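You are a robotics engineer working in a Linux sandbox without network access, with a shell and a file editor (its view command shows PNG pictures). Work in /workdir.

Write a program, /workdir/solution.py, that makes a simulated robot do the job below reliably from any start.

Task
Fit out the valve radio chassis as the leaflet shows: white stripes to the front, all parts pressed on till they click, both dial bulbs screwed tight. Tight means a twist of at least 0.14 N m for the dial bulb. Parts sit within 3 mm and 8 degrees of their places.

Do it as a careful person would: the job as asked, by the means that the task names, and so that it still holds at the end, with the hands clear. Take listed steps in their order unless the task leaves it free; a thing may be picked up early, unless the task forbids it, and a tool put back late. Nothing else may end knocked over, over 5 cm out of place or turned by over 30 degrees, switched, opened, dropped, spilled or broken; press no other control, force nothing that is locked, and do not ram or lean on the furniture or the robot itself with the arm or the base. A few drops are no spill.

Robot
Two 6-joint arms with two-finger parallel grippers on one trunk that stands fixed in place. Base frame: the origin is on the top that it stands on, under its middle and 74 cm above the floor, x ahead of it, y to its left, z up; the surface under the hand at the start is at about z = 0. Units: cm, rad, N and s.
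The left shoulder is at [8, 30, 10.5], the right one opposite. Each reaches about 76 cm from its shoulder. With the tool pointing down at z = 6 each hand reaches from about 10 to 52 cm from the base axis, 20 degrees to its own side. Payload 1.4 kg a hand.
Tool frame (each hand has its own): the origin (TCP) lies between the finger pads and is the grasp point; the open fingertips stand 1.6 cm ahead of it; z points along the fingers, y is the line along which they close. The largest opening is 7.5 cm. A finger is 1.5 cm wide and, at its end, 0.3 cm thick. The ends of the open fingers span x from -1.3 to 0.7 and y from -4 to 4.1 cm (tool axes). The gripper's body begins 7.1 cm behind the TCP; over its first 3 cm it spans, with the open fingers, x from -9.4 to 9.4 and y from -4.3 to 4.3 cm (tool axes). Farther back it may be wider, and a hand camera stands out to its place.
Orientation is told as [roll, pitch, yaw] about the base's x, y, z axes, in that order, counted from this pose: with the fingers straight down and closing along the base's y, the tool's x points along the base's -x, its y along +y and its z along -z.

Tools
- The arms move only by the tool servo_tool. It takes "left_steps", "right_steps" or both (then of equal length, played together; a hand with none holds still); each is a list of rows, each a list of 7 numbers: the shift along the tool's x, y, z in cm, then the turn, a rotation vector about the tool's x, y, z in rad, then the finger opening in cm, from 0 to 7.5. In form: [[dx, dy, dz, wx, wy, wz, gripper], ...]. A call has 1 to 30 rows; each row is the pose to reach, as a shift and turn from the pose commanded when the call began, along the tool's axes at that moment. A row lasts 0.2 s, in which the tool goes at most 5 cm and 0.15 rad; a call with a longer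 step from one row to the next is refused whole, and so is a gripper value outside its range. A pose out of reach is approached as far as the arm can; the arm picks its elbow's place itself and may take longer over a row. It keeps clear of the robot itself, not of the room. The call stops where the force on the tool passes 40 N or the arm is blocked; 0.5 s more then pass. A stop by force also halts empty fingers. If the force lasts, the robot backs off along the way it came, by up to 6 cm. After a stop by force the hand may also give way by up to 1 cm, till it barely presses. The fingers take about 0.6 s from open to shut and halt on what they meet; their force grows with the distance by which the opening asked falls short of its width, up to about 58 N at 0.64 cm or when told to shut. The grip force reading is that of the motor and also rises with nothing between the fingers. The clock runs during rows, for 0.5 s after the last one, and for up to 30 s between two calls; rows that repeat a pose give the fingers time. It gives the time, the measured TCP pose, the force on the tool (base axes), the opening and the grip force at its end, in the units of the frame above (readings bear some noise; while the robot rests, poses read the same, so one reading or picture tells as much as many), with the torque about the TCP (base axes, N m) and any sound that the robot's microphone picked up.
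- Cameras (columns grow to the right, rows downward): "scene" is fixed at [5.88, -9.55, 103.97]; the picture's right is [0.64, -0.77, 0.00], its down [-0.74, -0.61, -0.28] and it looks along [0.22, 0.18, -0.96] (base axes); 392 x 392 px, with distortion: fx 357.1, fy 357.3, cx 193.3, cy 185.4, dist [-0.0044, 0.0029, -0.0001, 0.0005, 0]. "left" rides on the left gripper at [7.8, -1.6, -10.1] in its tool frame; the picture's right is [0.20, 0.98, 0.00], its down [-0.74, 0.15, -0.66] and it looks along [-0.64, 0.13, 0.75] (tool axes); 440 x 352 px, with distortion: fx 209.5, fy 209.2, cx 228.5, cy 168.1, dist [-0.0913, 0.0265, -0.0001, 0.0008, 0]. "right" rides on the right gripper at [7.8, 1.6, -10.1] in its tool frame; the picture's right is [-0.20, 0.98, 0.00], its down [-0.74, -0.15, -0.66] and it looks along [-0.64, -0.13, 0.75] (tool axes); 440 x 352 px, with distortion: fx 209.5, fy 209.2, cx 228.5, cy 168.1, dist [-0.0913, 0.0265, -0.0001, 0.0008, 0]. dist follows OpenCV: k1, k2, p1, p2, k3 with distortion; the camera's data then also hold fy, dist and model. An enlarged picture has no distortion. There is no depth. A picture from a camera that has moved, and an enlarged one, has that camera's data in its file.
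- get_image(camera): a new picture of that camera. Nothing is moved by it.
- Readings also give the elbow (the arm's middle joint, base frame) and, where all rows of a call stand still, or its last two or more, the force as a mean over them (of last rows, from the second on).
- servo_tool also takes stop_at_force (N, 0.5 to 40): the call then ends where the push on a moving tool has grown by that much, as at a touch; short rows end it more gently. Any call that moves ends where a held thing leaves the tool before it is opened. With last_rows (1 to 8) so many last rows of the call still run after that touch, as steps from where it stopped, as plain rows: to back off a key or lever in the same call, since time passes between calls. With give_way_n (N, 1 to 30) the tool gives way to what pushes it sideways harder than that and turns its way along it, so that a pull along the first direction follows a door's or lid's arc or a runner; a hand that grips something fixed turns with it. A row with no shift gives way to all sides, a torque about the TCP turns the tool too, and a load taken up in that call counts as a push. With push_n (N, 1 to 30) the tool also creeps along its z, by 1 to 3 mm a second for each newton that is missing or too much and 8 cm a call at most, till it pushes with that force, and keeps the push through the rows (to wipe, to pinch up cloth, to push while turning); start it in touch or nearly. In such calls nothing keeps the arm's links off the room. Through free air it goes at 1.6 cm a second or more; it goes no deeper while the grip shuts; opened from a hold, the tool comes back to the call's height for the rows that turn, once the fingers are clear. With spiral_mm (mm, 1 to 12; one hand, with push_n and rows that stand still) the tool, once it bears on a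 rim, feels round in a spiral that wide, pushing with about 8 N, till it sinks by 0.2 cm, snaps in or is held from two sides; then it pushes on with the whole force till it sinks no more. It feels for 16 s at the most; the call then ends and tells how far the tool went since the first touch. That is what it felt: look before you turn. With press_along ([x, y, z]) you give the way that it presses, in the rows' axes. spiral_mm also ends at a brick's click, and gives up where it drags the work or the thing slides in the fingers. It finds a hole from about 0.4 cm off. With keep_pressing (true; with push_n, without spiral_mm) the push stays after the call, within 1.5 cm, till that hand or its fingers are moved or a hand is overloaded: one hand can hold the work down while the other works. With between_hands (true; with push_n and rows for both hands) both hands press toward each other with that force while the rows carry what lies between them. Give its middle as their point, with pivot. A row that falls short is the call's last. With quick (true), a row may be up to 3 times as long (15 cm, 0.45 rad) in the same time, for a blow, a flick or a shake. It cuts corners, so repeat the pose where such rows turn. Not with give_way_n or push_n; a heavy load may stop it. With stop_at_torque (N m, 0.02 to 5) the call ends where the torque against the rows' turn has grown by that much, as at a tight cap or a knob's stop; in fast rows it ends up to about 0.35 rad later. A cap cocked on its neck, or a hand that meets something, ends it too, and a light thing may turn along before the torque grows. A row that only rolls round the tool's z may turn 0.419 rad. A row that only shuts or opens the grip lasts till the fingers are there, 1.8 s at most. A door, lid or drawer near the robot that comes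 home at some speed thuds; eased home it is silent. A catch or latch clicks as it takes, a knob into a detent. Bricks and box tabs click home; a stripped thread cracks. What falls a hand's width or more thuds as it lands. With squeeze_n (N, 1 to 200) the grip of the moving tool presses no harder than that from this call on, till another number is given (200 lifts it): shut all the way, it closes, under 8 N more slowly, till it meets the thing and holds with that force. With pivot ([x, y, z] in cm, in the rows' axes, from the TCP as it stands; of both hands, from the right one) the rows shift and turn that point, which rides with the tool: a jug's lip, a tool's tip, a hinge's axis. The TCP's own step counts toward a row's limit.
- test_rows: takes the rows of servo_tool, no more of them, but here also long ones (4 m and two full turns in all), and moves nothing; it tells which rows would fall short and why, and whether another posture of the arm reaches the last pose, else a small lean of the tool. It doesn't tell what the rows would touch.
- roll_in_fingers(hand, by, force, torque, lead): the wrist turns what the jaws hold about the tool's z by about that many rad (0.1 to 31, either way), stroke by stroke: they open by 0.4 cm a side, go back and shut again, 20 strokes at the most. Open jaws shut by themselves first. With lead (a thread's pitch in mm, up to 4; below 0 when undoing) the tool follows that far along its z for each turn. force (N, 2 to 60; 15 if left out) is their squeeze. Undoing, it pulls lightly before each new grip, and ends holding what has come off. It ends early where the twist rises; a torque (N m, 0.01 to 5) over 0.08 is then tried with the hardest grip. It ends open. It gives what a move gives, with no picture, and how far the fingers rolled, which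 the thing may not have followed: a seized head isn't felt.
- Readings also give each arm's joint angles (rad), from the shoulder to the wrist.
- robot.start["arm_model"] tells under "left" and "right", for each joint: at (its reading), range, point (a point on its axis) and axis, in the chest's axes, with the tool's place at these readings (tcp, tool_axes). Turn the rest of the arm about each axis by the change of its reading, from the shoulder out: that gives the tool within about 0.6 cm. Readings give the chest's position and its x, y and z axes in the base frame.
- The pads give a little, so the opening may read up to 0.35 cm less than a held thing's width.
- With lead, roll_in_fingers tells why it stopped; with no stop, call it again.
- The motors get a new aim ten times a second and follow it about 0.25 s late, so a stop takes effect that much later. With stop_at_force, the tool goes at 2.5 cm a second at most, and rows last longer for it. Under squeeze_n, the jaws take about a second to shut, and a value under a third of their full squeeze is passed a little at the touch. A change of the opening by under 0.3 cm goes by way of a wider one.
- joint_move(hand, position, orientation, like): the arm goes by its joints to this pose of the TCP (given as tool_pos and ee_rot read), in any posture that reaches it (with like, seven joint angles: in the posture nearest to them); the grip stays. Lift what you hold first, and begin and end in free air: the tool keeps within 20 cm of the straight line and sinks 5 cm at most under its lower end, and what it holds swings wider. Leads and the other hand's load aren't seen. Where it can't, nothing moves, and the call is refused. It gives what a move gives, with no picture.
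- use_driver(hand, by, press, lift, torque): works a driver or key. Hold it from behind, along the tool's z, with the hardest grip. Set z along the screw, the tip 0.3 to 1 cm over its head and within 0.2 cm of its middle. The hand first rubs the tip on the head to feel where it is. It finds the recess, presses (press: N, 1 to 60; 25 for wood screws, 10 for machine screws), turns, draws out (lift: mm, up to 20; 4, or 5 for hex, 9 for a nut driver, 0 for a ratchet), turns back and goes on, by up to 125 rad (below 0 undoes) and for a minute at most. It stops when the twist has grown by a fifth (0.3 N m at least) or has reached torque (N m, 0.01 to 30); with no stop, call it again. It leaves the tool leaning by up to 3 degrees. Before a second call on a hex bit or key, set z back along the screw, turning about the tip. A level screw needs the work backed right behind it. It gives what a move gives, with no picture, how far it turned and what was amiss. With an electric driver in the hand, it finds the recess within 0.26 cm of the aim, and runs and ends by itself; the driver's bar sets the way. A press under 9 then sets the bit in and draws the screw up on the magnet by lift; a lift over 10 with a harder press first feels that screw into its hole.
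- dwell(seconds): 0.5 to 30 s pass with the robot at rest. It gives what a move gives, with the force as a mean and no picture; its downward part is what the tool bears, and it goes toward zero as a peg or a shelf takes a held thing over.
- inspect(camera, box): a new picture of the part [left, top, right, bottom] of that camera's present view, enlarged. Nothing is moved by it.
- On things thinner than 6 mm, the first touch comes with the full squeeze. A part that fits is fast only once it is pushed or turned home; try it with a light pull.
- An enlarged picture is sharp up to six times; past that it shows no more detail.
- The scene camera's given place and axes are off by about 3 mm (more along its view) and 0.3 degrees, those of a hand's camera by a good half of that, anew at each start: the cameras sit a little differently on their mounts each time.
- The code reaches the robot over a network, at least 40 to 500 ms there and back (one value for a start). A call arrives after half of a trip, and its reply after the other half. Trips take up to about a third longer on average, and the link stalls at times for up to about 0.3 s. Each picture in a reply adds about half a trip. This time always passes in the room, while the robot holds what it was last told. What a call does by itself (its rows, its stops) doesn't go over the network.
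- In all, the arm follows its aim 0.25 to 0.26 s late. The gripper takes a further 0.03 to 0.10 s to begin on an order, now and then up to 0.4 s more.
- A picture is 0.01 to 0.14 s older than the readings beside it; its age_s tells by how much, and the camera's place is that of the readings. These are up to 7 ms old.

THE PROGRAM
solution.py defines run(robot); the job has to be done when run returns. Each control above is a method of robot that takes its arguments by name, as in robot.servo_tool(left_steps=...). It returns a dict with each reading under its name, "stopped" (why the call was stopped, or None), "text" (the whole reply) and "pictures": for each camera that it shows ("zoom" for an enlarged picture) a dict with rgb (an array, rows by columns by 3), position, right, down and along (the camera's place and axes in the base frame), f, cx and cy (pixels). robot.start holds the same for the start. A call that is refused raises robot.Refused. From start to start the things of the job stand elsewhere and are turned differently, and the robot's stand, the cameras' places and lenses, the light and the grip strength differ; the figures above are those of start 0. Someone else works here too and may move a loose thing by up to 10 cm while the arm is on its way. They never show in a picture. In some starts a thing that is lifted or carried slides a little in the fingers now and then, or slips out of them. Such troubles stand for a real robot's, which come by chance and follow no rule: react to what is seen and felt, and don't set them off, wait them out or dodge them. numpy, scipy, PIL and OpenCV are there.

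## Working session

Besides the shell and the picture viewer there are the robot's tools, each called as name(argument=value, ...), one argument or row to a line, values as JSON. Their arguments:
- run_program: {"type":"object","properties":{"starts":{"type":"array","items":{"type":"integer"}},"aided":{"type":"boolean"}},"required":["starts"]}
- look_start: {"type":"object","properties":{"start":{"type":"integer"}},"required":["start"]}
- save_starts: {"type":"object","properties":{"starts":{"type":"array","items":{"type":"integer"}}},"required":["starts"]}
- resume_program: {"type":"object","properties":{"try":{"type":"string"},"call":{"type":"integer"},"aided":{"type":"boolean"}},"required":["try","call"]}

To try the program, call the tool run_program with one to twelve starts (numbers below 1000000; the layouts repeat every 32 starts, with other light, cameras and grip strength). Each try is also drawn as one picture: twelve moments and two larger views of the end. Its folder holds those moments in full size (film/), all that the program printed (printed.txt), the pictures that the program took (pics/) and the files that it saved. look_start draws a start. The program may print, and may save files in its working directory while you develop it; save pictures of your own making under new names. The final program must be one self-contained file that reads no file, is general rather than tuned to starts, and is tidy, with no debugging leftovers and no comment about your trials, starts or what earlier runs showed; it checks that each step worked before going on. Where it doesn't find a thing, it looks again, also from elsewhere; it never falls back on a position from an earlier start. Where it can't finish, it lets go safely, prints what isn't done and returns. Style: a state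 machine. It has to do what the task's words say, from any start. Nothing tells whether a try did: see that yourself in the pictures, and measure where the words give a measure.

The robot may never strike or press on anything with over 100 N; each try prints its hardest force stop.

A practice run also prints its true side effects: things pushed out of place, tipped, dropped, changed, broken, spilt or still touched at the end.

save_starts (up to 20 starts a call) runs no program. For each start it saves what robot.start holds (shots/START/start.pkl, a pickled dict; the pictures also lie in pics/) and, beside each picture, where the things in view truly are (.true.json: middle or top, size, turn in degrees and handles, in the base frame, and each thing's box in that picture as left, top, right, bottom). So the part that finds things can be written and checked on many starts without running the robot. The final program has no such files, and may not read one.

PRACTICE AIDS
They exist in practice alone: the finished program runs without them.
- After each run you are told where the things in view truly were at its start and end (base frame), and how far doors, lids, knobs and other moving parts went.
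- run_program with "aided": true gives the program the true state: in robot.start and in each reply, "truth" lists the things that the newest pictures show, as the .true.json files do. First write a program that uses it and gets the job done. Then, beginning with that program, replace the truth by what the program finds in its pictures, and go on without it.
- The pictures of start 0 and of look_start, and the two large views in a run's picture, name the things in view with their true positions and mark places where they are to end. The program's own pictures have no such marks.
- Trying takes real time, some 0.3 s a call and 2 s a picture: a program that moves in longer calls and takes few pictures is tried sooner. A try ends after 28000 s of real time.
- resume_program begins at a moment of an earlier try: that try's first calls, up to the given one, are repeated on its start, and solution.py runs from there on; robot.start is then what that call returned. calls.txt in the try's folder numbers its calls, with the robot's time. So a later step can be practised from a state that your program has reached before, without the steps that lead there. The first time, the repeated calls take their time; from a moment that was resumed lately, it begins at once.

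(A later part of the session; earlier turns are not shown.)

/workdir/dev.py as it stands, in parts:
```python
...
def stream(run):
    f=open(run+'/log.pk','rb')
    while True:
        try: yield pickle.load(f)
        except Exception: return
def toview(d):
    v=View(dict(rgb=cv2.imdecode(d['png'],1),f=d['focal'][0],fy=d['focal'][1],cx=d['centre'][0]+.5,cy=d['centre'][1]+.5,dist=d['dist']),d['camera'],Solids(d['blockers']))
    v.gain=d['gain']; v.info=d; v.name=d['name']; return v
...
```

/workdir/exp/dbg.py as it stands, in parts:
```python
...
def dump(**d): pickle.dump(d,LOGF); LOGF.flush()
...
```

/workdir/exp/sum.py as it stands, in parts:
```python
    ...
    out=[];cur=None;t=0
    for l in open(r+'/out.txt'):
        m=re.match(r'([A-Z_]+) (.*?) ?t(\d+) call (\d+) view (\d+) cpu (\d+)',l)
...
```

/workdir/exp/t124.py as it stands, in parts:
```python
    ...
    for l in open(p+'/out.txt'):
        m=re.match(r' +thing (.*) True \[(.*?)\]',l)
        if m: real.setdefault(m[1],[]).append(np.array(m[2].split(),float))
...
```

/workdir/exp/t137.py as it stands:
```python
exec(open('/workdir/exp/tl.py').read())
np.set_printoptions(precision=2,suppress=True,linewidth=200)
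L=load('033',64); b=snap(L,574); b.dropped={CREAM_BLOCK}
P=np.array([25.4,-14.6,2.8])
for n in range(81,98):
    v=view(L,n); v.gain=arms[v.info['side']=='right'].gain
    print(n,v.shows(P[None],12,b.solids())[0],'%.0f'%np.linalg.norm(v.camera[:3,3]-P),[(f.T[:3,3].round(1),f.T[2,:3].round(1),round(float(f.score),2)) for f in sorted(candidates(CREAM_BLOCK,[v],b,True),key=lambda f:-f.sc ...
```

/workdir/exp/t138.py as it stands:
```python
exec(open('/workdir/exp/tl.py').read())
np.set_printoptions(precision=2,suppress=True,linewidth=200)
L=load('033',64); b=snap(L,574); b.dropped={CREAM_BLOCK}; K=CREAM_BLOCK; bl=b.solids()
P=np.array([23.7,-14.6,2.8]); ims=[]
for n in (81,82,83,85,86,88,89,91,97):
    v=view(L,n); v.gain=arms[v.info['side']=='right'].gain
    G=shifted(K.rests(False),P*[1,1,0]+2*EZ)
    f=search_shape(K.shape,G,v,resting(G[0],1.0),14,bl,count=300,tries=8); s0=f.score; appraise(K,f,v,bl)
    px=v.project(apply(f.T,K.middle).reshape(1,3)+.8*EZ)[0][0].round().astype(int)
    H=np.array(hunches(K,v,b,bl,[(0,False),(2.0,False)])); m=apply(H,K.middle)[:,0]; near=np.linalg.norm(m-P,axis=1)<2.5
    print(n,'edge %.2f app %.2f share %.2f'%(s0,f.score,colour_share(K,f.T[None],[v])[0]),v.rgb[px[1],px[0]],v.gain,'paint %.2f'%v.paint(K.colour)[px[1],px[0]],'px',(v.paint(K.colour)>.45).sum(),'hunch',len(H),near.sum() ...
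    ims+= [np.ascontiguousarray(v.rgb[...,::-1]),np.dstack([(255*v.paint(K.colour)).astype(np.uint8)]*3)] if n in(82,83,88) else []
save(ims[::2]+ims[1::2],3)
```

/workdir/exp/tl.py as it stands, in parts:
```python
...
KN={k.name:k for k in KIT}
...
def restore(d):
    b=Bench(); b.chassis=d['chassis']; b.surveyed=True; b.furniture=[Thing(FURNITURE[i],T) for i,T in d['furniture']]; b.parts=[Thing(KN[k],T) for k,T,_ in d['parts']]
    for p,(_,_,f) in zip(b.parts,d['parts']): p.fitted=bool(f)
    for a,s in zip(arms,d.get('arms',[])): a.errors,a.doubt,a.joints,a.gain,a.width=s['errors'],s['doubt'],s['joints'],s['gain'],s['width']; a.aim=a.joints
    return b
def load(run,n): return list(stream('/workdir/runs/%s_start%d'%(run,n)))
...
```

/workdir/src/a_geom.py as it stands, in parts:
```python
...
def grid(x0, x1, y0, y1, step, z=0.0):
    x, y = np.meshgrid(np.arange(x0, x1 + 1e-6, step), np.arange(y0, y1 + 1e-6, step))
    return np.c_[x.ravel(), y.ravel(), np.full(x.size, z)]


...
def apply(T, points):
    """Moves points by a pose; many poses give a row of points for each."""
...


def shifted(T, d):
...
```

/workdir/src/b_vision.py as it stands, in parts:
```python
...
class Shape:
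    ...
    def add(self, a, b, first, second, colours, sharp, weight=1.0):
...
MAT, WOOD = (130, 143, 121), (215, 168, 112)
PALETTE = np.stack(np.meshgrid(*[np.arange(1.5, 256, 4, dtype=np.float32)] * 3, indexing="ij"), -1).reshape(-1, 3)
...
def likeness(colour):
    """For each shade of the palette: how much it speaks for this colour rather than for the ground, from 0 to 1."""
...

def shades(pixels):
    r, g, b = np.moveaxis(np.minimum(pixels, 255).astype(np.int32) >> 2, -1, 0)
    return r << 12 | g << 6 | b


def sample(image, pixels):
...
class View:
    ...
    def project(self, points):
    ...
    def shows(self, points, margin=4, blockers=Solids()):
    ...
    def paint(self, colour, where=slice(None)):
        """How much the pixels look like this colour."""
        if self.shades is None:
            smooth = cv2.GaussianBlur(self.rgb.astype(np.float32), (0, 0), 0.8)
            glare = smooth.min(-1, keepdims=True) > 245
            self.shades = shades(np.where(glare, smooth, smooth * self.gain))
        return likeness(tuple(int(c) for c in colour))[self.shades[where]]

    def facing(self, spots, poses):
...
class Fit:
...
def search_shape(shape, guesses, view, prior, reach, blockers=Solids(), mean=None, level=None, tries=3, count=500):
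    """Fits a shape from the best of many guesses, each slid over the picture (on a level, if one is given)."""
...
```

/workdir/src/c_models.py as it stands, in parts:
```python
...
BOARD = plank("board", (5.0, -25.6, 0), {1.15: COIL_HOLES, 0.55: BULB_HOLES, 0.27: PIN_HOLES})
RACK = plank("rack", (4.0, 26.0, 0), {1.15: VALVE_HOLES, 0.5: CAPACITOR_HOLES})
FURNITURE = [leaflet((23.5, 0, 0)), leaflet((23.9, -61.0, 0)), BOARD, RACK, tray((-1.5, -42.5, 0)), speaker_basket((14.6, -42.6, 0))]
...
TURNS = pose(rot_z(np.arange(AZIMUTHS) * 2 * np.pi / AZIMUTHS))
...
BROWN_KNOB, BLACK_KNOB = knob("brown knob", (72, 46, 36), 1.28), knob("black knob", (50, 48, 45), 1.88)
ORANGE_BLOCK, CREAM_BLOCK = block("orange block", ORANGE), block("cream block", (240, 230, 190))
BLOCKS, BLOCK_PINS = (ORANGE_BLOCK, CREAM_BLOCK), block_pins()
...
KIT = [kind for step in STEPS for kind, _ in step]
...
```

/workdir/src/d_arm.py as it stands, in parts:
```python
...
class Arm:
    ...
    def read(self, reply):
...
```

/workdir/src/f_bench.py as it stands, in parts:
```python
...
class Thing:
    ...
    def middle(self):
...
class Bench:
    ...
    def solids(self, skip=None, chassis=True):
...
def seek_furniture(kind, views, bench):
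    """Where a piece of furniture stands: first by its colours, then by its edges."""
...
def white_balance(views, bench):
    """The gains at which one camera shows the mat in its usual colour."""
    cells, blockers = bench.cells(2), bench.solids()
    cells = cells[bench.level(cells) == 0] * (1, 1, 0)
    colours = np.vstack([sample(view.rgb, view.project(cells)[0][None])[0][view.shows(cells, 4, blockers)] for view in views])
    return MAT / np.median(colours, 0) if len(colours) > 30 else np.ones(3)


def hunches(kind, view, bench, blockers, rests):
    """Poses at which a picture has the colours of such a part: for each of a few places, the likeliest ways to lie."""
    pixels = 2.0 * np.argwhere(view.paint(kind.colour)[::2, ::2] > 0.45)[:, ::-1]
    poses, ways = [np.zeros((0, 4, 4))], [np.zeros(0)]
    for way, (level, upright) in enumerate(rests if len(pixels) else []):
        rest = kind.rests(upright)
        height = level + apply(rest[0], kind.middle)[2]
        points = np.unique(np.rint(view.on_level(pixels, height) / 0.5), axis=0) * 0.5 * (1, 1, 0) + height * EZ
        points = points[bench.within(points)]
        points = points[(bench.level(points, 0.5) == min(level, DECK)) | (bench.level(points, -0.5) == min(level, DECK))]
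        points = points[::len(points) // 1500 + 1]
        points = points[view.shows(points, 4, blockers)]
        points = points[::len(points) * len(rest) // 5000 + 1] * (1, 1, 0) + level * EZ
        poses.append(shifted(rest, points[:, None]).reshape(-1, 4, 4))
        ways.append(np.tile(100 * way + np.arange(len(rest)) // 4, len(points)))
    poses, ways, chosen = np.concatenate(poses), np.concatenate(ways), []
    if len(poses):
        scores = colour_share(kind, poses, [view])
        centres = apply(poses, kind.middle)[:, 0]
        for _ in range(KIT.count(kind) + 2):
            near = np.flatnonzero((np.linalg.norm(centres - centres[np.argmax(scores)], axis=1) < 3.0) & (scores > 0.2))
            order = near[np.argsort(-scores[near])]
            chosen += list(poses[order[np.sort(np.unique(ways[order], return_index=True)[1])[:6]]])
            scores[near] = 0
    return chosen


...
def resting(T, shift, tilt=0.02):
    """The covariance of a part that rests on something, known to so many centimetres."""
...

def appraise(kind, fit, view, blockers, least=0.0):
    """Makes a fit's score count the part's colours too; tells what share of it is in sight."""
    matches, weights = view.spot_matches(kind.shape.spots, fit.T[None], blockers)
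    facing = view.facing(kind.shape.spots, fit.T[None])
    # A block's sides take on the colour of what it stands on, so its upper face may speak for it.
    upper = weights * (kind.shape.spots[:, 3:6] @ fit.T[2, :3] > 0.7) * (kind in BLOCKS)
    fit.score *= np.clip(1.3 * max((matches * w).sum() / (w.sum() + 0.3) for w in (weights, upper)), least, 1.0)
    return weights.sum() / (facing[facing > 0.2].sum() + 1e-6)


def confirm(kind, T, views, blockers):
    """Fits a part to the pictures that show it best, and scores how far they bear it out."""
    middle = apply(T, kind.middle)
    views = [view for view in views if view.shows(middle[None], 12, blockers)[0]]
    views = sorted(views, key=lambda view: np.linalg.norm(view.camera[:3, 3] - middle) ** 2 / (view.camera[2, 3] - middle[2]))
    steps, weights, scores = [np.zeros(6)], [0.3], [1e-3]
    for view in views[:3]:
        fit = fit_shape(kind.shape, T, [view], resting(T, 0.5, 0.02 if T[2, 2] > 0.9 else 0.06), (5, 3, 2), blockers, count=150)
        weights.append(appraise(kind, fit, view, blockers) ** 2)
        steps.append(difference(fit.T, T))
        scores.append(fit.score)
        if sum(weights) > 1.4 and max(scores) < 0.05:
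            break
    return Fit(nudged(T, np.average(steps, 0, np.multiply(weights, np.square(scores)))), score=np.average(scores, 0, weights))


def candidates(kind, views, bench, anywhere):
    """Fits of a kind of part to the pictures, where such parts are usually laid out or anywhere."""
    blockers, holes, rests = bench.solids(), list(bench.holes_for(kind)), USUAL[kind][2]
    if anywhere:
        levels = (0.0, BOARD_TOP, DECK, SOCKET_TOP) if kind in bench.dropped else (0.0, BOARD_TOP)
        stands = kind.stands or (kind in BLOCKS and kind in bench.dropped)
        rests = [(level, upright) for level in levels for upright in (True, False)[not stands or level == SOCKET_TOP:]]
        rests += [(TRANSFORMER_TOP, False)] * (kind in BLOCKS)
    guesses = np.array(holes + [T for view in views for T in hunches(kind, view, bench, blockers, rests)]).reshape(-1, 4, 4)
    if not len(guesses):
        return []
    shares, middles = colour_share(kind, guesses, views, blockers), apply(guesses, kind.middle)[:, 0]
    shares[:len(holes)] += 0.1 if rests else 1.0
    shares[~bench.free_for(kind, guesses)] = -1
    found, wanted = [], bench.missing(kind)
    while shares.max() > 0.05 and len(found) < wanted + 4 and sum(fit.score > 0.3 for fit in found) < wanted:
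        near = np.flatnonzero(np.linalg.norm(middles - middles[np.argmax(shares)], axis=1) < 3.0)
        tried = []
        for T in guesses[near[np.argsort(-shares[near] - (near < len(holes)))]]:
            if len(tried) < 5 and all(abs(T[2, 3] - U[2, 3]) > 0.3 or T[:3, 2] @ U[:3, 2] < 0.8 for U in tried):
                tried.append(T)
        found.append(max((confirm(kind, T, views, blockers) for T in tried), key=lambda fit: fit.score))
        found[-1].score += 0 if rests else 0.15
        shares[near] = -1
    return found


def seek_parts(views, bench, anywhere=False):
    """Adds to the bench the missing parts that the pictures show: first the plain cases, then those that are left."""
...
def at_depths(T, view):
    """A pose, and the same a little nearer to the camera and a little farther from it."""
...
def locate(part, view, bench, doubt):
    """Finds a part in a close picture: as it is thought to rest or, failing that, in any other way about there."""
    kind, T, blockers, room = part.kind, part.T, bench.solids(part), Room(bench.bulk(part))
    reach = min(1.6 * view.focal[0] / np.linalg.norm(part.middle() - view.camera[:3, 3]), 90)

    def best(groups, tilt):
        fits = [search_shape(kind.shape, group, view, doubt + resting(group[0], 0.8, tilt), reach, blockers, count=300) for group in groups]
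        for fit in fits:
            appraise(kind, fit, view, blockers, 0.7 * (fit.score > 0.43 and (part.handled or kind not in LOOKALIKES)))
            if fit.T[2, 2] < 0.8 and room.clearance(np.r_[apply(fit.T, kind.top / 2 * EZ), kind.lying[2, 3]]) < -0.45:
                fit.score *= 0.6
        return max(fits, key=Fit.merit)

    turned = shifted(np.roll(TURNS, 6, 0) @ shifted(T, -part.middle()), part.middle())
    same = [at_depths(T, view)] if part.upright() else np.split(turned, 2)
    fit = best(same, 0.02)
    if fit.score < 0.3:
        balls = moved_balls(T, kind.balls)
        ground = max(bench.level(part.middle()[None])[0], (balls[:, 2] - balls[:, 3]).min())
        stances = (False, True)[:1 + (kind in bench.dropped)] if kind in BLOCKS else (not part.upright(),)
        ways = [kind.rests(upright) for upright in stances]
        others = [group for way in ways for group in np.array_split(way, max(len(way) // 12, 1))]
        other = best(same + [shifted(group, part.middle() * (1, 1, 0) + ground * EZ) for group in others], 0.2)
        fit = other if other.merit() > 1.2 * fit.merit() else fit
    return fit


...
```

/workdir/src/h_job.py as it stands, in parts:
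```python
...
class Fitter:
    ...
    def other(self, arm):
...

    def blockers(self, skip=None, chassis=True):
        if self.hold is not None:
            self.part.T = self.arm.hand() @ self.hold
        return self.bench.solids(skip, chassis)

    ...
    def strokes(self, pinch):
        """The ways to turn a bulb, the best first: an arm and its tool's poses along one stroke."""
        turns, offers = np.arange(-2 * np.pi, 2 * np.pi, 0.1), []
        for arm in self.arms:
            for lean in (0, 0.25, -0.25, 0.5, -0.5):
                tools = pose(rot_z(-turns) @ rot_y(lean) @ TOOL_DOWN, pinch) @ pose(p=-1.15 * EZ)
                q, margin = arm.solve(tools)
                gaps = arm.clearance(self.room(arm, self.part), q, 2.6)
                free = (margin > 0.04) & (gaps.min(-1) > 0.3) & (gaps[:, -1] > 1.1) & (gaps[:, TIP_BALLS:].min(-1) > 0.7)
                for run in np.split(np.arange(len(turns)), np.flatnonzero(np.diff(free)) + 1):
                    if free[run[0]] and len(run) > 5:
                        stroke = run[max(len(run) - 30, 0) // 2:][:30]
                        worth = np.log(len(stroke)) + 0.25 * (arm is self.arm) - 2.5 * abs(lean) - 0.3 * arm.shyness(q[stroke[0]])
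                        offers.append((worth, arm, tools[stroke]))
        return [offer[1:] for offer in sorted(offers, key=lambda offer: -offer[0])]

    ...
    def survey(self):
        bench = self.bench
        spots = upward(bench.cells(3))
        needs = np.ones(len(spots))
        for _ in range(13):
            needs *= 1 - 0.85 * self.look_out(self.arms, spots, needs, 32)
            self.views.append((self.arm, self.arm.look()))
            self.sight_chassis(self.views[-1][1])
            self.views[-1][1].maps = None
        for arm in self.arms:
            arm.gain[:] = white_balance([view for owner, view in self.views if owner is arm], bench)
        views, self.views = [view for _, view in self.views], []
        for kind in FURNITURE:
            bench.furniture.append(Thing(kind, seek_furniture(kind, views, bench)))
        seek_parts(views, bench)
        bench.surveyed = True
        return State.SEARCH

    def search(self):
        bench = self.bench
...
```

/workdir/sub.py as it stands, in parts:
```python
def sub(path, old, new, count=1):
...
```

```bash
cd /workdir && cat > exp/t140.py <<'EOF'
"""collect raw colours at the spots of fitted parts, with both kinds of gain"""
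exec(open('/workdir/exp/tl.py').read())
runs=sorted(p for r in('026','029','032','033') for p in glob.glob('runs/%s_*'%r) if os.path.exists(p+'/log.pk'))
R=[]
for p in runs[int(sys.argv[1])::2]:
    V=[]; G=None; b=None
    for d in stream('/workdir/'+p):
        if 'png' in d and d['name'] in('calibrate','survey'): V.append(toview(d))
        if d['name']=='snap':
            b=restore(d)
            if G is None:
                G={}
                for s,a in zip(('left','right'),arms):
                    fb=Bench(); fb.chassis=b.chassis; fb.furniture=b.furniture
                    G[s]=(a.gain.copy(),white_balance([v for v in V if v.info['side']==s],fb))
                for v in V:
                    for t in b.furniture:
                        if t.kind in(BOARD,RACK):
                            P=apply(t.T,grid(-14,14,0,0,1,2.0)); ok=v.shows(P,3,b.solids(t))
                            if ok.any(): R.append((p,'wood','wide',G[v.info['side']],sample(v.rgb,v.project(P[ok])[0][None])[0],np.ones(ok.sum())))
                print(p,[(x/x[1]).round(2) for s in G for x in G[s]],flush=True); V=[]
        if 'png' in d and d['name'] in('inspect','approach') and b:
            for k,T in d['fits'][-1:]:
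                if k in KN:
                    K=KN[k]; v=toview(d); S=K.shape.spots; S=S[(S[:,6:]==K.colour).all(1)]; P=apply(T,S[:,:3])
                    ok=(v.facing(S,T[None])[0]>.35)&v.shows(P,3)
                    if ok.any(): R.append((p,k,d['name'],G[d['side']],sample(cv2.GaussianBlur(v.rgb,(0,0),1),v.project(P[ok])[0][None])[0],S[ok,3:6]@T[2,:3]))
pickle.dump(R,open('tmp/col%s.pk'%sys.argv[1],'wb'))
EOF
(python exp/t140.py 0 > tmp/o0.txt & python exp/t140.py 1 > tmp/o1.txt; wait); head -8 tmp/o0.txt
cat > exp/t141.py <<'EOF'
exec(open('/workdir/exp/tl.py').read())
np.set_printoptions(precision=2,suppress=True,linewidth=200)
R=sum((pickle.load(open('tmp/col%d.pk'%i,'rb')) for i in(0,1)),[])
def lin(c,g): return np.where(c.min(-1,keepdims=True)>245,c,c*g)
def soft(c,g): 
    e=np.log(1-np.array(MAT)/256)/np.log(1-np.array(MAT)/g/256); return 256*(1-(1-c/256)**e)
for k in list(KN)+['wood']:
    col=KN[k].colour if k in KN else WOOD; out=[]
    for f,i in((lin,0),(lin,1),(soft,1)):
        C=[np.minimum(f(r[4].astype(np.float32),r[3][i]),255) for r in R if r[1]==k]
        if not C: continue
        m=np.array([likeness(tuple(int(x) for x in col))[shades(c)].mean() for c in C]); A=np.vstack(C); ch=A/A.sum(1,keepdims=True)
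        out.append('%.2f p10 %.2f med %s sd %.3f'%(m.mean(),np.percentile(m,10),np.median(A,0).astype(int),np.std([(c/c.sum(1,keepdims=True)).mean(0) for c in C],0).sum()))
    print('%-13s'%k,col,' | '.join(out))
EOF
python exp/t141.py
```

```text
runs/026_start22 [array([1.02, 1.  , 1.01], dtype=float32), array([1.01, 1.  , 1.01]), array([1.05, 1.  , 0.98], dtype=float32), array([1.04, 1.  , 0.97])]
runs/026_start28 [array([1.01, 1.  , 1.02], dtype=float32), array([1.  , 1.  , 1.02]), array([1.  , 1.  , 1.01], dtype=float32), array([1.  , 1.  , 1.01])]
runs/026_start33 [array([1.  , 1.  , 1.05], dtype=float32), array([0.98, 1.  , 1.04]), array([0.96, 1.  , 1.07], dtype=float32), array([0.95, 1.  , 1.07])]
runs/026_start35 [array([1.02, 1.  , 0.98], dtype=float32), array([1.02, 1.  , 0.98]), array([1.03, 1.  , 0.97], dtype=float32), array([1.02, 1.  , 0.96])]
runs/026_start37 [array([1.  , 1.  , 1.01], dtype=float32), array([1.  , 1.  , 1.02]), array([1.  , 1.  , 1.02], dtype=float32), array([1.  , 1.  , 1.01])]
runs/026_start39 [array([1.03, 1.  , 1.03], dtype=float32), array([1.02, 1.  , 1.02]), array([1.  , 1.  , 1.02], dtype=float32), array([0.99, 1.  , 1.02])]
runs/029_start36 [array([0.99, 1.  , 1.04], dtype=float32), array([0.98, 1.  , 1.04]), array([1.  , 1.  , 1.02], dtype=float32), array([0.99, 1.  , 1.02])]
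runs/029_start42 [array([0.98, 1.  , 1.02], dtype=float32), array([0.97, 1.  , 1.03]), array([0.99, 1.  , 1.01], dtype=float32), array([1.  , 1.  , 1.02])]
dial bulb     (218, 202, 160) 0.62 p10 0.42 med [189 176 143] sd 0.040 | 0.62 p10 0.48 med [195 176 139] sd 0.035 | 0.66 p10 0.52 med [191 174 138] sd 0.030
brown knob    (72, 46, 36) 0.85 p10 0.76 med [59 40 28] sd 0.075 | 0.87 p10 0.81 med [60 40 27] sd 0.073 | 0.86 p10 0.78 med [61 41 28] sd 0.071
black knob    (50, 48, 45) 0.75 p10 0.65 med [46 42 35] sd 0.054 | 0.75 p10 0.65 med [48 42 34] sd 0.048 | 0.74 p10 0.63 med [48 42 35] sd 0.047
orange block  (232, 122, 55) 0.73 p10 0.25 med [193  99  37] sd 0.147 | 0.73 p10 0.24 med [198  99  37] sd 0.147 | 0.73 p10 0.28 med [195 100  37] sd 0.144
cream block   (240, 230, 190) 0.67 p10 0.37 med [220 209 170] sd 0.057 | 0.61 p10 0.32 med [228 209 168] sd 0.058 | 0.64 p10 0.39 med [218 203 165] sd 0.053
capacitor     (65, 95, 160) 0.93 p10 0.84 med [ 60  86 141] sd 0.029 | 0.91 p10 0.82 med [ 61  86 138] sd 0.025 | 0.90 p10 0.79 med [ 62  87 137] sd 0.026
purple coil   (125, 68, 145) 0.85 p10 0.66 med [104  64 126] sd 0.036 | 0.93 p10 0.86 med [107  64 123] sd 0.025 | 0.92 p10 0.83 med [108  66 123] sd 0.025
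yellow coil   (225, 180, 45) 0.83 p10 0.61 med [169 138  34] sd 0.081 | 0.84 p10 0.64 med [174 137  34] sd 0.079 | 0.84 p10 0.65 med [171 138  35] sd 0.078
green coil    (65, 140, 65) 0.85 p10 0.63 med [47 99 55] sd 0.053 | 0.91 p10 0.82 med [48 99 53] sd 0.049 | 0.91 p10 0.83 med [ 49 100  54] sd 0.049
black valve   (52, 49, 46) 0.73 p10 0.60 med [52 46 39] sd 0.031 | 0.71 p10 0.58 med [53 46 38] sd 0.026 | 0.70 p10 0.57 med [53 47 39] sd 0.026
clear valve   (40, 37, 35) 0.31 p10 0.01 med [45 33 22] sd 0.065 | 0.27 p10 0.01 med [47 33 22] sd 0.061 | 0.26 p10 0.00 med [47 34 22] sd 0.061
screening can (230, 225, 215) 0.83 p10 0.71 med [205 202 195] sd 0.023 | 0.83 p10 0.69 med [210 201 190] sd 0.021 | 0.83 p10 0.70 med [203 196 184] sd 0.019
gold valve    (175, 130, 55) 0.76 p10 0.66 med [140 105  54] sd 0.038 | 0.81 p10 0.71 med [143 105  53] sd 0.032 | 0.79 p10 0.68 med [143 106  54] sd 0.033
red valve     (165, 45, 38) 0.88 p10 0.82 med [145  50  40] sd 0.045 | 0.89 p10 0.80 med [147  49  39] sd 0.039 | 0.88 p10 0.81 med [147  51  39] sd 0.040
wood          (215, 168, 112) 0.89 p10 0.80 med [191 154 105] sd 0.034 | 0.91 p10 0.86 med [196 154 102] sd 0.026 | 0.91 p10 0.86 med [193 153 103] sd 0.028
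```

```bash
cd /workdir && grep -n "gain" src/*.py | grep -v "doubt\|errors"; cat > exp/t142.py <<'EOF'
exec(open('/workdir/exp/t141.py').read().split('for k in list')[0])
W=np.vstack([soft(r[4].astype(np.float32),r[3][1]) for r in R if r[1]=='wood'])
for name,cols in (('cream block',[(240,230,190),(236,228,190),(232,226,190),(236,230,198),(230,222,182),(225,218,184),(240,234,200)]),('orange block',[(232,122,55),(225,118,48),(225,120,42),(215,112,45)])):
  C=[(soft(r[4].astype(np.float32),r[3][1]),r[5]) for r in R if r[1]==name]
  U=np.vstack([c[n>.7] for c,n in C]); S=np.vstack([c[n<=.7] for c,n in C])
  for A in (U,S):
    A=A[np.argsort(A.sum(1))]; print([np.median(a,0).astype(int).tolist() for a in np.array_split(A,8)])
  for col in cols:
    lk=likeness(col); m=np.array([lk[shades(c[n>.7])].mean() for c,n in C if (n>.7).any()]); print(col,'upper %.2f p10 %.2f sides %.2f wood %.3f'%(m.mean(),np.percentile(m,10),lk[shades(S)].mean(),lk[shades(W)].mean()))
EOF
python exp/t142.py
```

```text
src/b_vision.py:4:def tone(colour, against=None):
src/b_vision.py:9:    if against is not None:
src/b_vision.py:10:        step = colour - against
src/b_vision.py:218:        self.gain = np.ones(3, np.float32)
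src/b_vision.py:253:            self.shades = shades(np.where(glare, smooth, smooth * self.gain))
src/d_arm.py:132:        self.lens, self.gain = View(robot.start["pictures"][side]), np.ones(3, np.float32)
src/d_arm.py:229:        view.camera, view.blockers, view.gain = T @ CAMERA_MOUNT[self.side], gripper_solids(self.width).at(T), self.gain
src/d_arm.py:351:        """In free air: makes the robot's aim and the one reckoned with here the same again."""
src/f_bench.py:129:    """The gains at which one camera shows the mat in its usual colour."""
src/f_bench.py:298:    white = (sample(view.rgb, view.project(points)[0]) * view.gain).min(-1)
src/h_job.py:374:            arm.gain[:] = white_balance([view for owner, view in self.views if owner is arm], bench)
src/h_job.py:513:        # A part that went in without a click is pressed once more before it is drawn out again.
[[152, 139, 106], [189, 174, 137], [210, 194, 155], [228, 218, 179], [239, 230, 199], [246, 240, 214], [252, 250, 230], [255, 255, 249]]
[[73, 68, 46], [93, 81, 58], [100, 90, 64], [108, 98, 72], [121, 109, 80], [133, 121, 90], [142, 128, 96], [158, 144, 107]]
(240, 230, 190) upper 0.74 p10 0.54 sides 0.49 wood 0.009
(236, 228, 190) upper 0.72 p10 0.52 sides 0.43 wood 0.007
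(232, 226, 190) upper 0.69 p10 0.48 sides 0.37 wood 0.006
(236, 230, 198) upper 0.63 p10 0.32 sides 0.27 wood 0.005
(230, 222, 182) upper 0.75 p10 0.58 sides 0.50 wood 0.009
(225, 218, 184) upper 0.70 p10 0.51 sides 0.38 wood 0.007
(240, 234, 200) upper 0.64 p10 0.35 sides 0.29 wood 0.005
[[131, 62, 22], [168, 82, 29], [192, 97, 34], [211, 111, 44], [226, 126, 56], [233, 143, 84], [252, 160, 104], [248, 207, 174]]
[[73, 34, 9], [86, 42, 15], [98, 47, 16], [106, 51, 19], [113, 56, 21], [118, 59, 25], [128, 63, 28], [146, 72, 31]]
(232, 122, 55) upper 0.69 p10 0.14 sides 0.89 wood 0.037
(225, 118, 48) upper 0.70 p10 0.13 sides 0.90 wood 0.029
(225, 120, 42) upper 0.67 p10 0.09 sides 0.88 wood 0.025
(215, 112, 45) upper 0.71 p10 0.14 sides 0.91 wood 0.023
```

```bash
cd /workdir && sed -i "s/\[(240,230,190),.*(240,234,200)\]/[(240,230,190),(240,222,175),(245,228,180),(235,220,175),(230,214,168),(230,212,162),(225,210,166),(220,204,160)]/" exp/t142.py; python exp/t142.py | sed -n 3,10p
```

```text
(240, 230, 190) upper 0.74 p10 0.54 sides 0.49 wood 0.009
(240, 222, 175) upper 0.75 p10 0.47 sides 0.71 wood 0.028
(245, 228, 180) upper 0.77 p10 0.54 sides 0.69 wood 0.023
(235, 220, 175) upper 0.76 p10 0.48 sides 0.67 wood 0.020
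(230, 214, 168) upper 0.72 p10 0.30 sides 0.71 wood 0.027
(230, 212, 162) upper 0.66 p10 0.17 sides 0.76 wood 0.046
(225, 210, 166) upper 0.71 p10 0.25 sides 0.70 wood 0.023
(220, 204, 160) upper 0.67 p10 0.13 sides 0.73 wood 0.029
```

```bash
cd /workdir && cat > tmp/e123.py <<'EOF'
from sub import *
sub('b', """            smooth = cv2.GaussianBlur(self.rgb.astype(np.float32), (0, 0), 0.8)
            glare = smooth.min(-1, keepdims=True) > 245
            self.shades = shades(np.where(glare, smooth, smooth * self.gain))
""", """            smooth = cv2.GaussianBlur(self.rgb.astype(np.float32), (0, 0), 0.8)
            self.shades = shades(256 * (1 - np.exp(-exposure(smooth) * self.gain)))
""")
sub('b', """def shades(pixels):
""", """def exposure(colour):
    \"\"\"How much light gives a colour: the cameras answer less and less to it towards white.\"\"\"
    return -np.log(1 - np.asarray(colour, np.float32) / 256)


def shades(pixels):
""")
sub('b', """(215, 168, 112)


PALETTE""", """(215, 168, 112)
PALETTE""")
sub('f', "return MAT / np.median(colours, 0) if", "return exposure(MAT) / exposure(np.median(colours, 0)) if")
sub('f', "white = (sample(view.rgb, view.project(points)[0]) * view.gain).min(-1)", "white = (sample(view.rgb, view.project(points)[0]) * view.gain ** 0.7).min(-1)")
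sub('c', '"cream block", (240, 230, 190)', '"cream block", (245, 230, 183)')
sub('h', """        for arm in self.arms:
            arm.gain[:] = white_balance([view for owner, view in self.views if owner is arm], bench)
        views, self.views = [view for _, view in self.views], []
        for kind in FURNITURE:
            bench.furniture.append(Thing(kind, seek_furniture(kind, views, bench)))
        seek_parts(views, bench)
        bench.surveyed = True
""", """        views = [view for _, view in self.views]
        self.balance_colours()
        for kind in FURNITURE:
            bench.furniture.append(Thing(kind, seek_furniture(kind, views, bench)))
        self.balance_colours()
        seek_parts(views, bench)
        bench.surveyed, self.views = True, []
""")
sub('h', """    def blockers(self, skip=None, chassis=True):""", """    def balance_colours(self):
        \"\"\"Sets each camera's gains by as much of the mat as is known to lie open.\"\"\"
        for arm in self.arms:
            arm.gain[:] = white_balance([view for owner, view in self.views if owner is arm], self.bench)
        for _, view in self.views:
            view.shades = None

    def blockers(self, skip=None, chassis=True):""")
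EOF
PYTHONPATH=. python tmp/e123.py; grep -n "def toview" -A8 dev.py
cat >> exp/tl.py <<'EOF'
def regain(L):
    """gains as the present program would set them"""
    b=restore([d for d in L if d['name']=='snap'][0]); b.parts=[]
    V=[toview(d) for d in L if 'png' in d and d['name'] in('calibrate','survey')]
    G={s:white_balance([v for v in V if v.info['side']==s],b).astype(np.float32) for s in('left','right')}
    for d in L:
        if 'png' in d and d.get('side'): d['gain']=G[d['side']]
    return L
EOF
sed -i "s/L=load('033',64)/L=regain(load('033',64))/; s/; v.gain=arms\[v.info\['side'\]=='right'\].gain//; s/P=np.array(\[25.4,-14.6,2.8\])/P=np.array([23.7,-14.6,2.8])/" exp/t137.py exp/t138.py; python exp/t137.py; python exp/t138.py
```

```text
96:def toview(d):
97-    v=View(dict(rgb=cv2.imdecode(d['png'],1),f=d['focal'][0],fy=d['focal'][1],cx=d['centre'][0]+.5,cy=d['centre'][1]+.5,dist=d['dist']),d['camera'],Solids(d['blockers']))
98-    v.gain=d['gain']; v.info=d; v.name=d['name']; return v
99-def load_src(names='c_models d_arm e_paths f_bench g_plan'):
100-    for f in names.split():
101-        if os.path.exists(f'/workdir/src/{f}.py'): exec(compile(open(f'/workdir/src/{f}.py').read(),f,'exec'),globals())
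102-def start_truth(n,views=()):
103-    out=[]
104-    for things in [json.load(open(f))['things'] for f in glob.glob(f'/workdir/shots/{n%32}/pics/*.true.json')]+[v.info.get('truth') or [] for v in views]:
81 True 26 [(array([ 24. , -14.9,   2.8]), array([-1.,  0., -0.]), 0.13), (array([25.9, -2. ,  6.7]), array([-1., -0.,  0.]), 0.04)]
82 True 29 [(array([ 36. , -20.6,   3.6]), array([0., 1., 0.]), 0.09), (array([ 35. , -20.6,   3.6]), array([ 0.,  1., -0.]), 0.08)]
83 True 30 [(array([30.8, -4.4,  9.5]), array([-1., -0., -0.]), 0.11), (array([ 37. , -20.5,   1.6]), array([-0.,  1.,  0.]), 0.11)]
84 False 25 [(array([23.8, 20.7,  6.7]), array([-1., -0., -0.]), 0.09), (array([21.3, -1.8,  5.8]), array([ 0.,  1., -0.]), 0.08)]
85 True 28 [(array([24. ,  1. ,  6.7]), array([-1., -0., -0.]), 0.1), (array([ 23.5, -14.5,   3.6]), array([ 0.,  1., -0.]), 0.08)]
86 True 28 [(array([ 19.4, -11.7,   3.7]), array([-0.,  1.,  0.]), 0.08), (array([ 20.1, -27.6,   1.6]), array([ 0.,  1., -0.]), 0.02)]
87 True 30 [(array([39. , -7.6,  3.9]), array([ 0., -0., -1.]), 0.05), (array([44.5, -7.7,  3.9]), array([ 0., -0., -1.]), 0.05)]
88 True 34 [(array([ 22.6, -13.2,   3.6]), array([-0.,  1.,  0.]), 0.11), (array([31.1, -1. ,  9.6]), array([-1., -0.,  0.]), 0.1)]
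89 True 36 [(array([ 19.5, -13. ,   3.9]), array([-0., -0., -1.]), 0.06), (array([ 19.5, -14. ,   3.6]), array([-0.,  1.,  0.]), 0.05)]
90 True 49 [(array([24.5,  2.6,  6.1]), array([ 0., -0., -1.]), 0.07), (array([ 37.3, -24.9,   1.6]), array([-0.,  1.,  0.]), 0.02)]
91 True 38 [(array([27.5, -6.9,  3.6]), array([-0.,  1.,  0.]), 0.08), (array([24. , -6.9,  3.6]), array([-0.,  1.,  0.]), 0.06)]
92 False 42 [(array([21.1, -1.5,  5. ]), array([-1., -0., -0.]), 0.14), (array([26. , 14.5,  5.8]), array([-0.,  1., -0.]), 0.06)]
93 False 52 [(array([24.4, 21.2,  6.7]), array([-1., -0.,  0.]), 0.07), (array([24.4, 21.2,  6.7]), array([-1., -0.,  0.]), 0.07)]
94 False 64 [(array([16.1, 42.3,  3.6]), array([-0.,  1.,  0.]), 0.1), (array([41.5, 44.1,  3.6]), array([-0.,  1.,  0.]), 0.07)]
95 False 35 [(array([31.8,  3.5,  9.6]), array([-1.,  0.,  0.]), 0.1), (array([32. ,  2.7,  6.7]), array([-1.,  0.,  0.]), 0.0)]
96 True 43 [(array([19. , -7. ,  3.9]), array([ 0., -0., -1.]), 0.06), (array([20.6,  4. ,  9.6]), array([-1.,  0.,  0.]), 0.0)]
97 True 29 [(array([ 23. , -14.5,   3.9]), array([ 0.,  0., -1.]), 0.36)]
81 edge 0.45 app 0.32 share 0.49 [208 190 143] [1.13 1.19 1.26] paint 0.94 px 41185 hunch 18 6 [0.53 0.37 0.36]
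82 edge 0.60 app 0.28 share 0.31 [233 230 205] [1.13 1.19 1.26] paint 0.54 px 20567 hunch 18 6 [0.44 0.36 0.36]
83 edge 0.48 app 0.30 share 0.39 [216 211 180] [1.13 1.19 1.26] paint 0.59 px 28884 hunch 16 6 [0.43 0.4  0.34]
85 edge 0.39 app 0.29 share 0.42 [244 233 192] [1.13 1.19 1.26] paint 0.79 px 52961 hunch 18 6 [0.47 0.42 0.41]
86 edge 0.49 app 0.31 share 0.39 [237 228 187] [1.13 1.19 1.26] paint 0.76 px 49710 hunch 18 6 [0.46 0.41 0.41]
88 edge 0.52 app 0.23 share 0.29 [255 255 250] [0.92 0.88 0.92] paint 0.65 px 37150 hunch 12 6 [0.42 0.38]
89 edge 0.45 app 0.29 share 0.38 [247 250 213] [0.92 0.88 0.92] paint 0.69 px 25568 hunch 15 6 [0.46 0.37 0.35]
91 edge 0.60 app 0.30 share 0.35 [255 255 252] [0.92 0.88 0.92] paint 0.61 px 47096 hunch 18 6 [0.41 0.34 0.33]
97 edge 0.72 app 0.57 share 0.41 [198 188 148] [0.92 0.88 0.92] paint 0.92 px 44545 hunch 18 6 [0.49 0.33 0.31]
```

```bash
cd /workdir && grep -n "^def search_shape" -A48 src/b_vision.py; grep -n "^class Fit" -A14 src/b_vision.py;  grep -n "def edge_maps" -A16 src/b_vision.py
```

```text
406:def search_shape(shape, guesses, view, prior, reach, blockers=Solids(), mean=None, level=None, tries=3, count=500):
407-    """Fits a shape from the best of many guesses, each slid over the picture (on a level, if one is given)."""
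408-    starts = []
409-    eye = view.camera[:3, 3]
410-    for T in guesses:
411-        for value, old, new in best_shifts(shape, T, view, reach, blockers, keep=2):
412-            if level is None:
413-                a, b = view.rays([old, new])
414-                turn = rot(np.cross(a, b))
415-                starts.append((value, pose(turn, eye - turn @ eye) @ T))
416-            else:
417-                a, b = view.on_level([old, new], level)
418-                starts.append((value, shifted(T, b - a)))
419-    starts.sort(key=lambda s: -s[0])
420-    fits = [fit_shape(shape, T, [view], prior, (6, 4, 3, 2), blockers, mean, count) for _, T in starts[:tries]]
421-    return max(fits, key=Fit.merit, default=Fit(guesses[0]))
342:class Fit:
343-    def __init__(self, T, information=np.zeros((6, 6)), score=0.0, count=0, surprise=0.0):
344-        self.T, self.information, self.score, self.count, self.surprise = T, information, score, count, surprise
345-
346-    def merit(self):
347-        """The score, counting for less where few edges were in sight."""
348-        return self.score * np.sqrt(self.count)
349-
350-
351-def fit_shape(shape, T, views, prior, reaches=(8, 5, 3, 2), blockers=Solids(), mean=None, count=500):
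352-    """Draws a shape's edges onto those of the pictures. The score tells what share of them was found."""
353-    mean = T if mean is None else mean
354-    stiffness = np.linalg.inv(prior)
355-    for reach in reaches:
356-        found, total, seen = [], 0.0, 0
282:    def edge_maps(self):
283-        """How much each pixel looks like an edge, for eight directions."""
284-        if self.maps is None:
285-            gx, gy = self.gradients()
286-            xx, yy, xy = (gx * gx).sum(2), (gy * gy).sum(2), (gx * gy).sum(2)
287-            a = np.arange(8, dtype=np.float32)[:, None, None] * np.float32(np.pi / 8)
288-            c, s = np.cos(a), np.sin(a)
289-            strength = np.sqrt(np.maximum(c * c * xx + 2 * c * s * xy + s * s * yy, 0))
290-            strength = np.maximum(strength - 1.5 * np.roll(strength, 4, 0) - 1.0, 0)
291-            self.maps = strength / (strength + 6)
292-        return self.maps
293-
294-    def normals(self, points, tangents):
295-        """Pixels of edge points and the directions across the edges, towards their first faces."""
296-        pixels = self.project(points)[0]
297-        along = unit(self.project(points + 0.01 * tangents)[0] - pixels)
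298-        return pixels, np.stack([along[:, 1], -along[:, 0]], 1)
```

```bash
cd /workdir && cat > exp/t143.py <<'EOF'
"""builds a bank of single-view search cases and survey cases"""
exec(open('/workdir/exp/tl.py').read())
import re
runs=sorted(p for r in('026','029','032','033') for p in glob.glob('runs/%s_*'%r) if os.path.exists(p+'/log.pk'))
os.makedirs('tmp/bank',exist_ok=True)
for p in runs[int(sys.argv[1])::2]:
    L=regain([d for d in stream('/workdir/'+p) if d['name']!='call']); V=[]; sn=None; cases=[]; got=set()
    for d in L:
        if d['name']=='snap': sn=d
        if 'png' in d:
            d['truth']=None
            if sn is not None and np.any(d['dist']): V.append((d,sn))
            for k,T in d['fits'] if d['name']=='approach' else []:
                if k in KN and k not in got:
                    got.add(k); kind=KN[k]; m=apply(T,kind.middle); c=0
                    for e,s in V[::-1]:
                        b=restore(s); me=min((t for t in b.parts if t.kind is kind),key=lambda t:np.linalg.norm(t.middle()-m),default=None)
                        if me is None or np.linalg.norm(me.middle()-m)>2.5: continue
                        if c<3 and np.linalg.norm(e['camera'][:3,3]-m)<34 and toview(e).shows(m[None],20,b.solids(me))[0]: cases.append((k,b.parts.index(me),T,e,s)); c+=1
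    real={}
    for l in open(p+'/out.txt'):
        m=re.match(r' +thing (.*) True \[(.*?)\]',l)
        if m: real.setdefault(m[1],[]).append(np.array(m[2].split(),float))
    pickle.dump(dict(cases=cases,survey=[d for d in L if 'png' in d and d['name'] in('calibrate','survey')],snap=[d for d in L if d['name']=='snap'][0],real=real),open('tmp/bank/%s.pk'%p[5:],'wb'))
EOF
(python exp/t143.py 0 & python exp/t143.py 1; wait); ls tmp/bank | wc -l
cat > exp/t144.py <<'EOF'
"""single-view search rate from the bank: t144.py dropped(0|1) words"""
exec(open('/workdir/exp/tl.py').read())
import collections; S=collections.defaultdict(lambda:np.zeros(5))
for p in sorted(glob.glob('tmp/bank/*.pk')):
    for k,i,T,d,sn in pickle.load(open(p,'rb'))['cases'][::2]:
        if not any(w in k for w in sys.argv[2].split()): continue
        kind=KN[k]; b=restore(sn); del b.parts[i]; v=toview(d); m=apply(T,kind.middle); t=time.process_time()
        if int(sys.argv[1]): b.dropped={kind}
        f=max(candidates(kind,[v],b,True),key=lambda f:f.score,default=Fit(T)); near=np.linalg.norm(apply(f.T,kind.middle)-m)<2.5
        S[k]+=1,f.score>.2 and near,f.score>.2 and near and abs(f.T[2,3]-T[2,3])<.6 and abs(f.T[:3,2]@T[:3,2])>.8,f.score>.2 and not near,time.process_time()-t
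for k,s in sorted(S.items()): print('%s %-13s n%d hit %d right %d false %d %.1fs'%(sys.argv[1],k,*s[:4],s[4]/s[0]))
EOF
time (python exp/t144.py 0 "block capac knob bulb yellow can" > tmp/o0.txt & python exp/t144.py 1 "block capac knob bulb yellow can" > tmp/o1.txt; wait); paste tmp/o0.txt tmp/o1.txt
```

```text
40
0 black knob    n55 hit 51 right 39 false 1 0.4s	1 black knob    n55 hit 50 right 38 false 3 0.5s
0 brown knob    n32 hit 31 right 28 false 0 0.4s	1 brown knob    n32 hit 30 right 28 false 2 0.6s
0 capacitor     n26 hit 26 right 26 false 0 0.4s	1 capacitor     n26 hit 26 right 26 false 0 0.3s
0 cream block   n37 hit 28 right 28 false 0 0.4s	1 cream block   n37 hit 24 right 23 false 0 0.6s
0 dial bulb     n41 hit 35 right 35 false 1 0.3s	1 dial bulb     n41 hit 35 right 35 false 1 0.4s
0 orange block  n31 hit 26 right 26 false 0 0.3s	1 orange block  n31 hit 22 right 21 false 0 0.3s
0 screening can n39 hit 32 right 32 false 7 0.6s	1 screening can n39 hit 32 right 32 false 7 0.7s
0 yellow coil   n48 hit 40 right 40 false 0 0.4s	1 yellow coil   n48 hit 40 right 40 false 0 0.4s
real	2m26.246s
user	4m38.165s
sys	0m3.783s
```

```bash
cd /workdir && cp src/f_bench.py tmp/f_before124.py && cat > tmp/e124.py <<'EOF'
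from sub import *
sub('f', """        ways.append(np.tile(100 * way + np.arange(len(rest)) // 4, len(points)))
    poses, ways, chosen = np.concatenate(poses), np.concatenate(ways), []
""", """    poses, chosen = np.concatenate(poses), []
""")
sub('f', """    poses, ways = [np.zeros((0, 4, 4))], [np.zeros(0)]
    for way, (level, upright) in enumerate(rests if len(pixels) else []):
""", """    poses = [np.zeros((0, 4, 4))]
    for level, upright in rests if len(pixels) else []:
""")
sub('f', """        for _ in range(KIT.count(kind) + 2):""", """        for _ in range(KIT.count(kind) + 4):""")
sub('f', """np.unique(ways[order], return_index=True)[1])[:6]]])""", """np.unique(poses[order, 2, 3].round(2), return_index=True)[1])[:4]]])""")
sub('f', """    steps, weights, scores = [np.zeros(6)], [0.3], [1e-3]
""", """    if views and T[2, 2] < 0.8:
        reach = views[0].focal[0] / np.linalg.norm(views[0].camera[:3, 3] - middle)
        T = search_shape(kind.shape, swivelled(T, middle), views[0], resting(T, 0.5), reach, blockers, level=middle[2], count=150).T
    steps, weights, scores = [np.zeros(6)], [0.3], [1e-3]
""")
sub('f', """            if len(tried) < 5 and all(abs(T[2, 3] - U[2, 3]) > 0.3 or T[:3, 2] @ U[:3, 2] < 0.8 for U in tried):
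""", """            if len(tried) < 4 and all(np.abs(T[2, 2:] - U[2, 2:]).max() > 0.3 for U in tried):
""")
sub('f', """def appraise(kind,""", """def swivelled(T, middle):
    \"\"\"A pose turned about the upright through a point: first the half circle about it, then the other.\"\"\"
    return shifted(np.roll(TURNS, 6, 0) @ shifted(T, -middle), middle)


def appraise(kind,""")
sub('f', """    turned = shifted(np.roll(TURNS, 6, 0) @ shifted(T, -part.middle()), part.middle())
    same = [at_depths(T, view)] if part.upright() else np.split(turned, 2)
    fit = best(same, 0.02)
    if fit.score < 0.3:
""", """    same = [at_depths(T, view)] if part.upright() else np.split(swivelled(T, part.middle()), 2)
    fit = best(same, 0.02)
    if fit.score < 0.3 or (kind in BLOCKS and not part.upright() and abs(T[2, 0]) < 0.8):
""")
EOF
PYTHONPATH=. python tmp/e124.py
time (python exp/t144.py 0 "block capac knob bulb yellow can" > tmp/o0.txt & python exp/t144.py 1 "block capac knob bulb yellow can" > tmp/o1.txt; wait); paste tmp/o0.txt tmp/o1.txt; python exp/t137.py | cut -c1-85
```

```text
0 black knob    n55 hit 52 right 41 false 1 1.0s	1 black knob    n55 hit 50 right 39 false 4 1.0s
0 brown knob    n32 hit 31 right 25 false 0 0.6s	1 brown knob    n32 hit 28 right 23 false 4 0.7s
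0 capacitor     n26 hit 24 right 24 false 0 0.9s	1 capacitor     n26 hit 24 right 24 false 0 0.8s
0 cream block   n37 hit 35 right 35 false 0 0.7s	1 cream block   n37 hit 36 right 26 false 1 1.3s
0 dial bulb     n41 hit 35 right 35 false 1 0.4s	1 dial bulb     n41 hit 34 right 34 false 1 0.6s
0 orange block  n31 hit 29 right 29 false 0 0.6s	1 orange block  n31 hit 30 right 20 false 0 1.1s
0 screening can n39 hit 30 right 30 false 9 1.0s	1 screening can n39 hit 30 right 30 false 9 1.1s
0 yellow coil   n48 hit 40 right 40 false 0 1.1s	1 yellow coil   n48 hit 40 right 40 false 0 1.0s
81 True 26 [(array([ 23.1, -14.2,   3.9]), array([-0., -0., -1.]), 0.25), (array([24.
82 True 29 [(array([ 23.8, -14.7,   2.8]), array([-1., -0., -0.]), 0.21), (array([ 36
83 True 30 [(array([29.4, -3.3,  6.2]), array([ 0.,  0., -1.]), 0.1), (array([31.3, -
84 False 25 [(array([21.2, -2.8,  6.2]), array([ 0.,  0., -1.]), 0.24), (array([21.9,
85 True 28 [(array([ 23.8, -14.6,   2.8]), array([-1.,  0., -0.]), 0.21), (array([22.
86 True 28 [(array([ 23.4, -13.4,   4. ]), array([ 0.,  0., -1.]), 0.33), (array([ 21
87 True 30 [(array([ 23.8, -14.3,   3.9]), array([ 0.,  0., -1.]), 0.31), (array([28.
88 True 34 [(array([ 22.8, -14.9,   4. ]), array([ 0.,  0., -1.]), 0.24), (array([31.
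89 True 36 [(array([21.9, -0.4,  5. ]), array([-1.,  0.,  0.]), 0.02), (array([27.2, 
90 True 49 [(array([27.3, -2.2,  5. ]), array([-1.,  0.,  0.]), 0.13), (array([ 42.1,
91 True 38 [(array([ 23.5, -13.5,   3.6]), array([-0.,  1., -0.]), 0.27), (array([26.
92 False 42 [(array([21.9, -2. ,  6.7]), array([-1., -0., -0.]), 0.18), (array([27.4,
93 False 52 [(array([25.1, 23.8,  9.6]), array([-1.,  0.,  0.]), 0.12), (array([30.3,
94 False 64 [(array([17.7, 42.2,  3.6]), array([ 0.,  1., -0.]), 0.18), (array([43.3,
95 False 35 [(array([30.7,  3.5,  5.8]), array([-0.,  1., -0.]), 0.14), (array([31.1,
96 True 43 [(array([ 18.7, -16.1,   4. ]), array([-0., -0., -1.]), 0.03), (array([18.
97 True 29 [(array([ 22.8, -14.5,   3.9]), array([-0., -0., -1.]), 0.41)]
real	4m43.344s
user	9m9.243s
sys	0m3.864s
```

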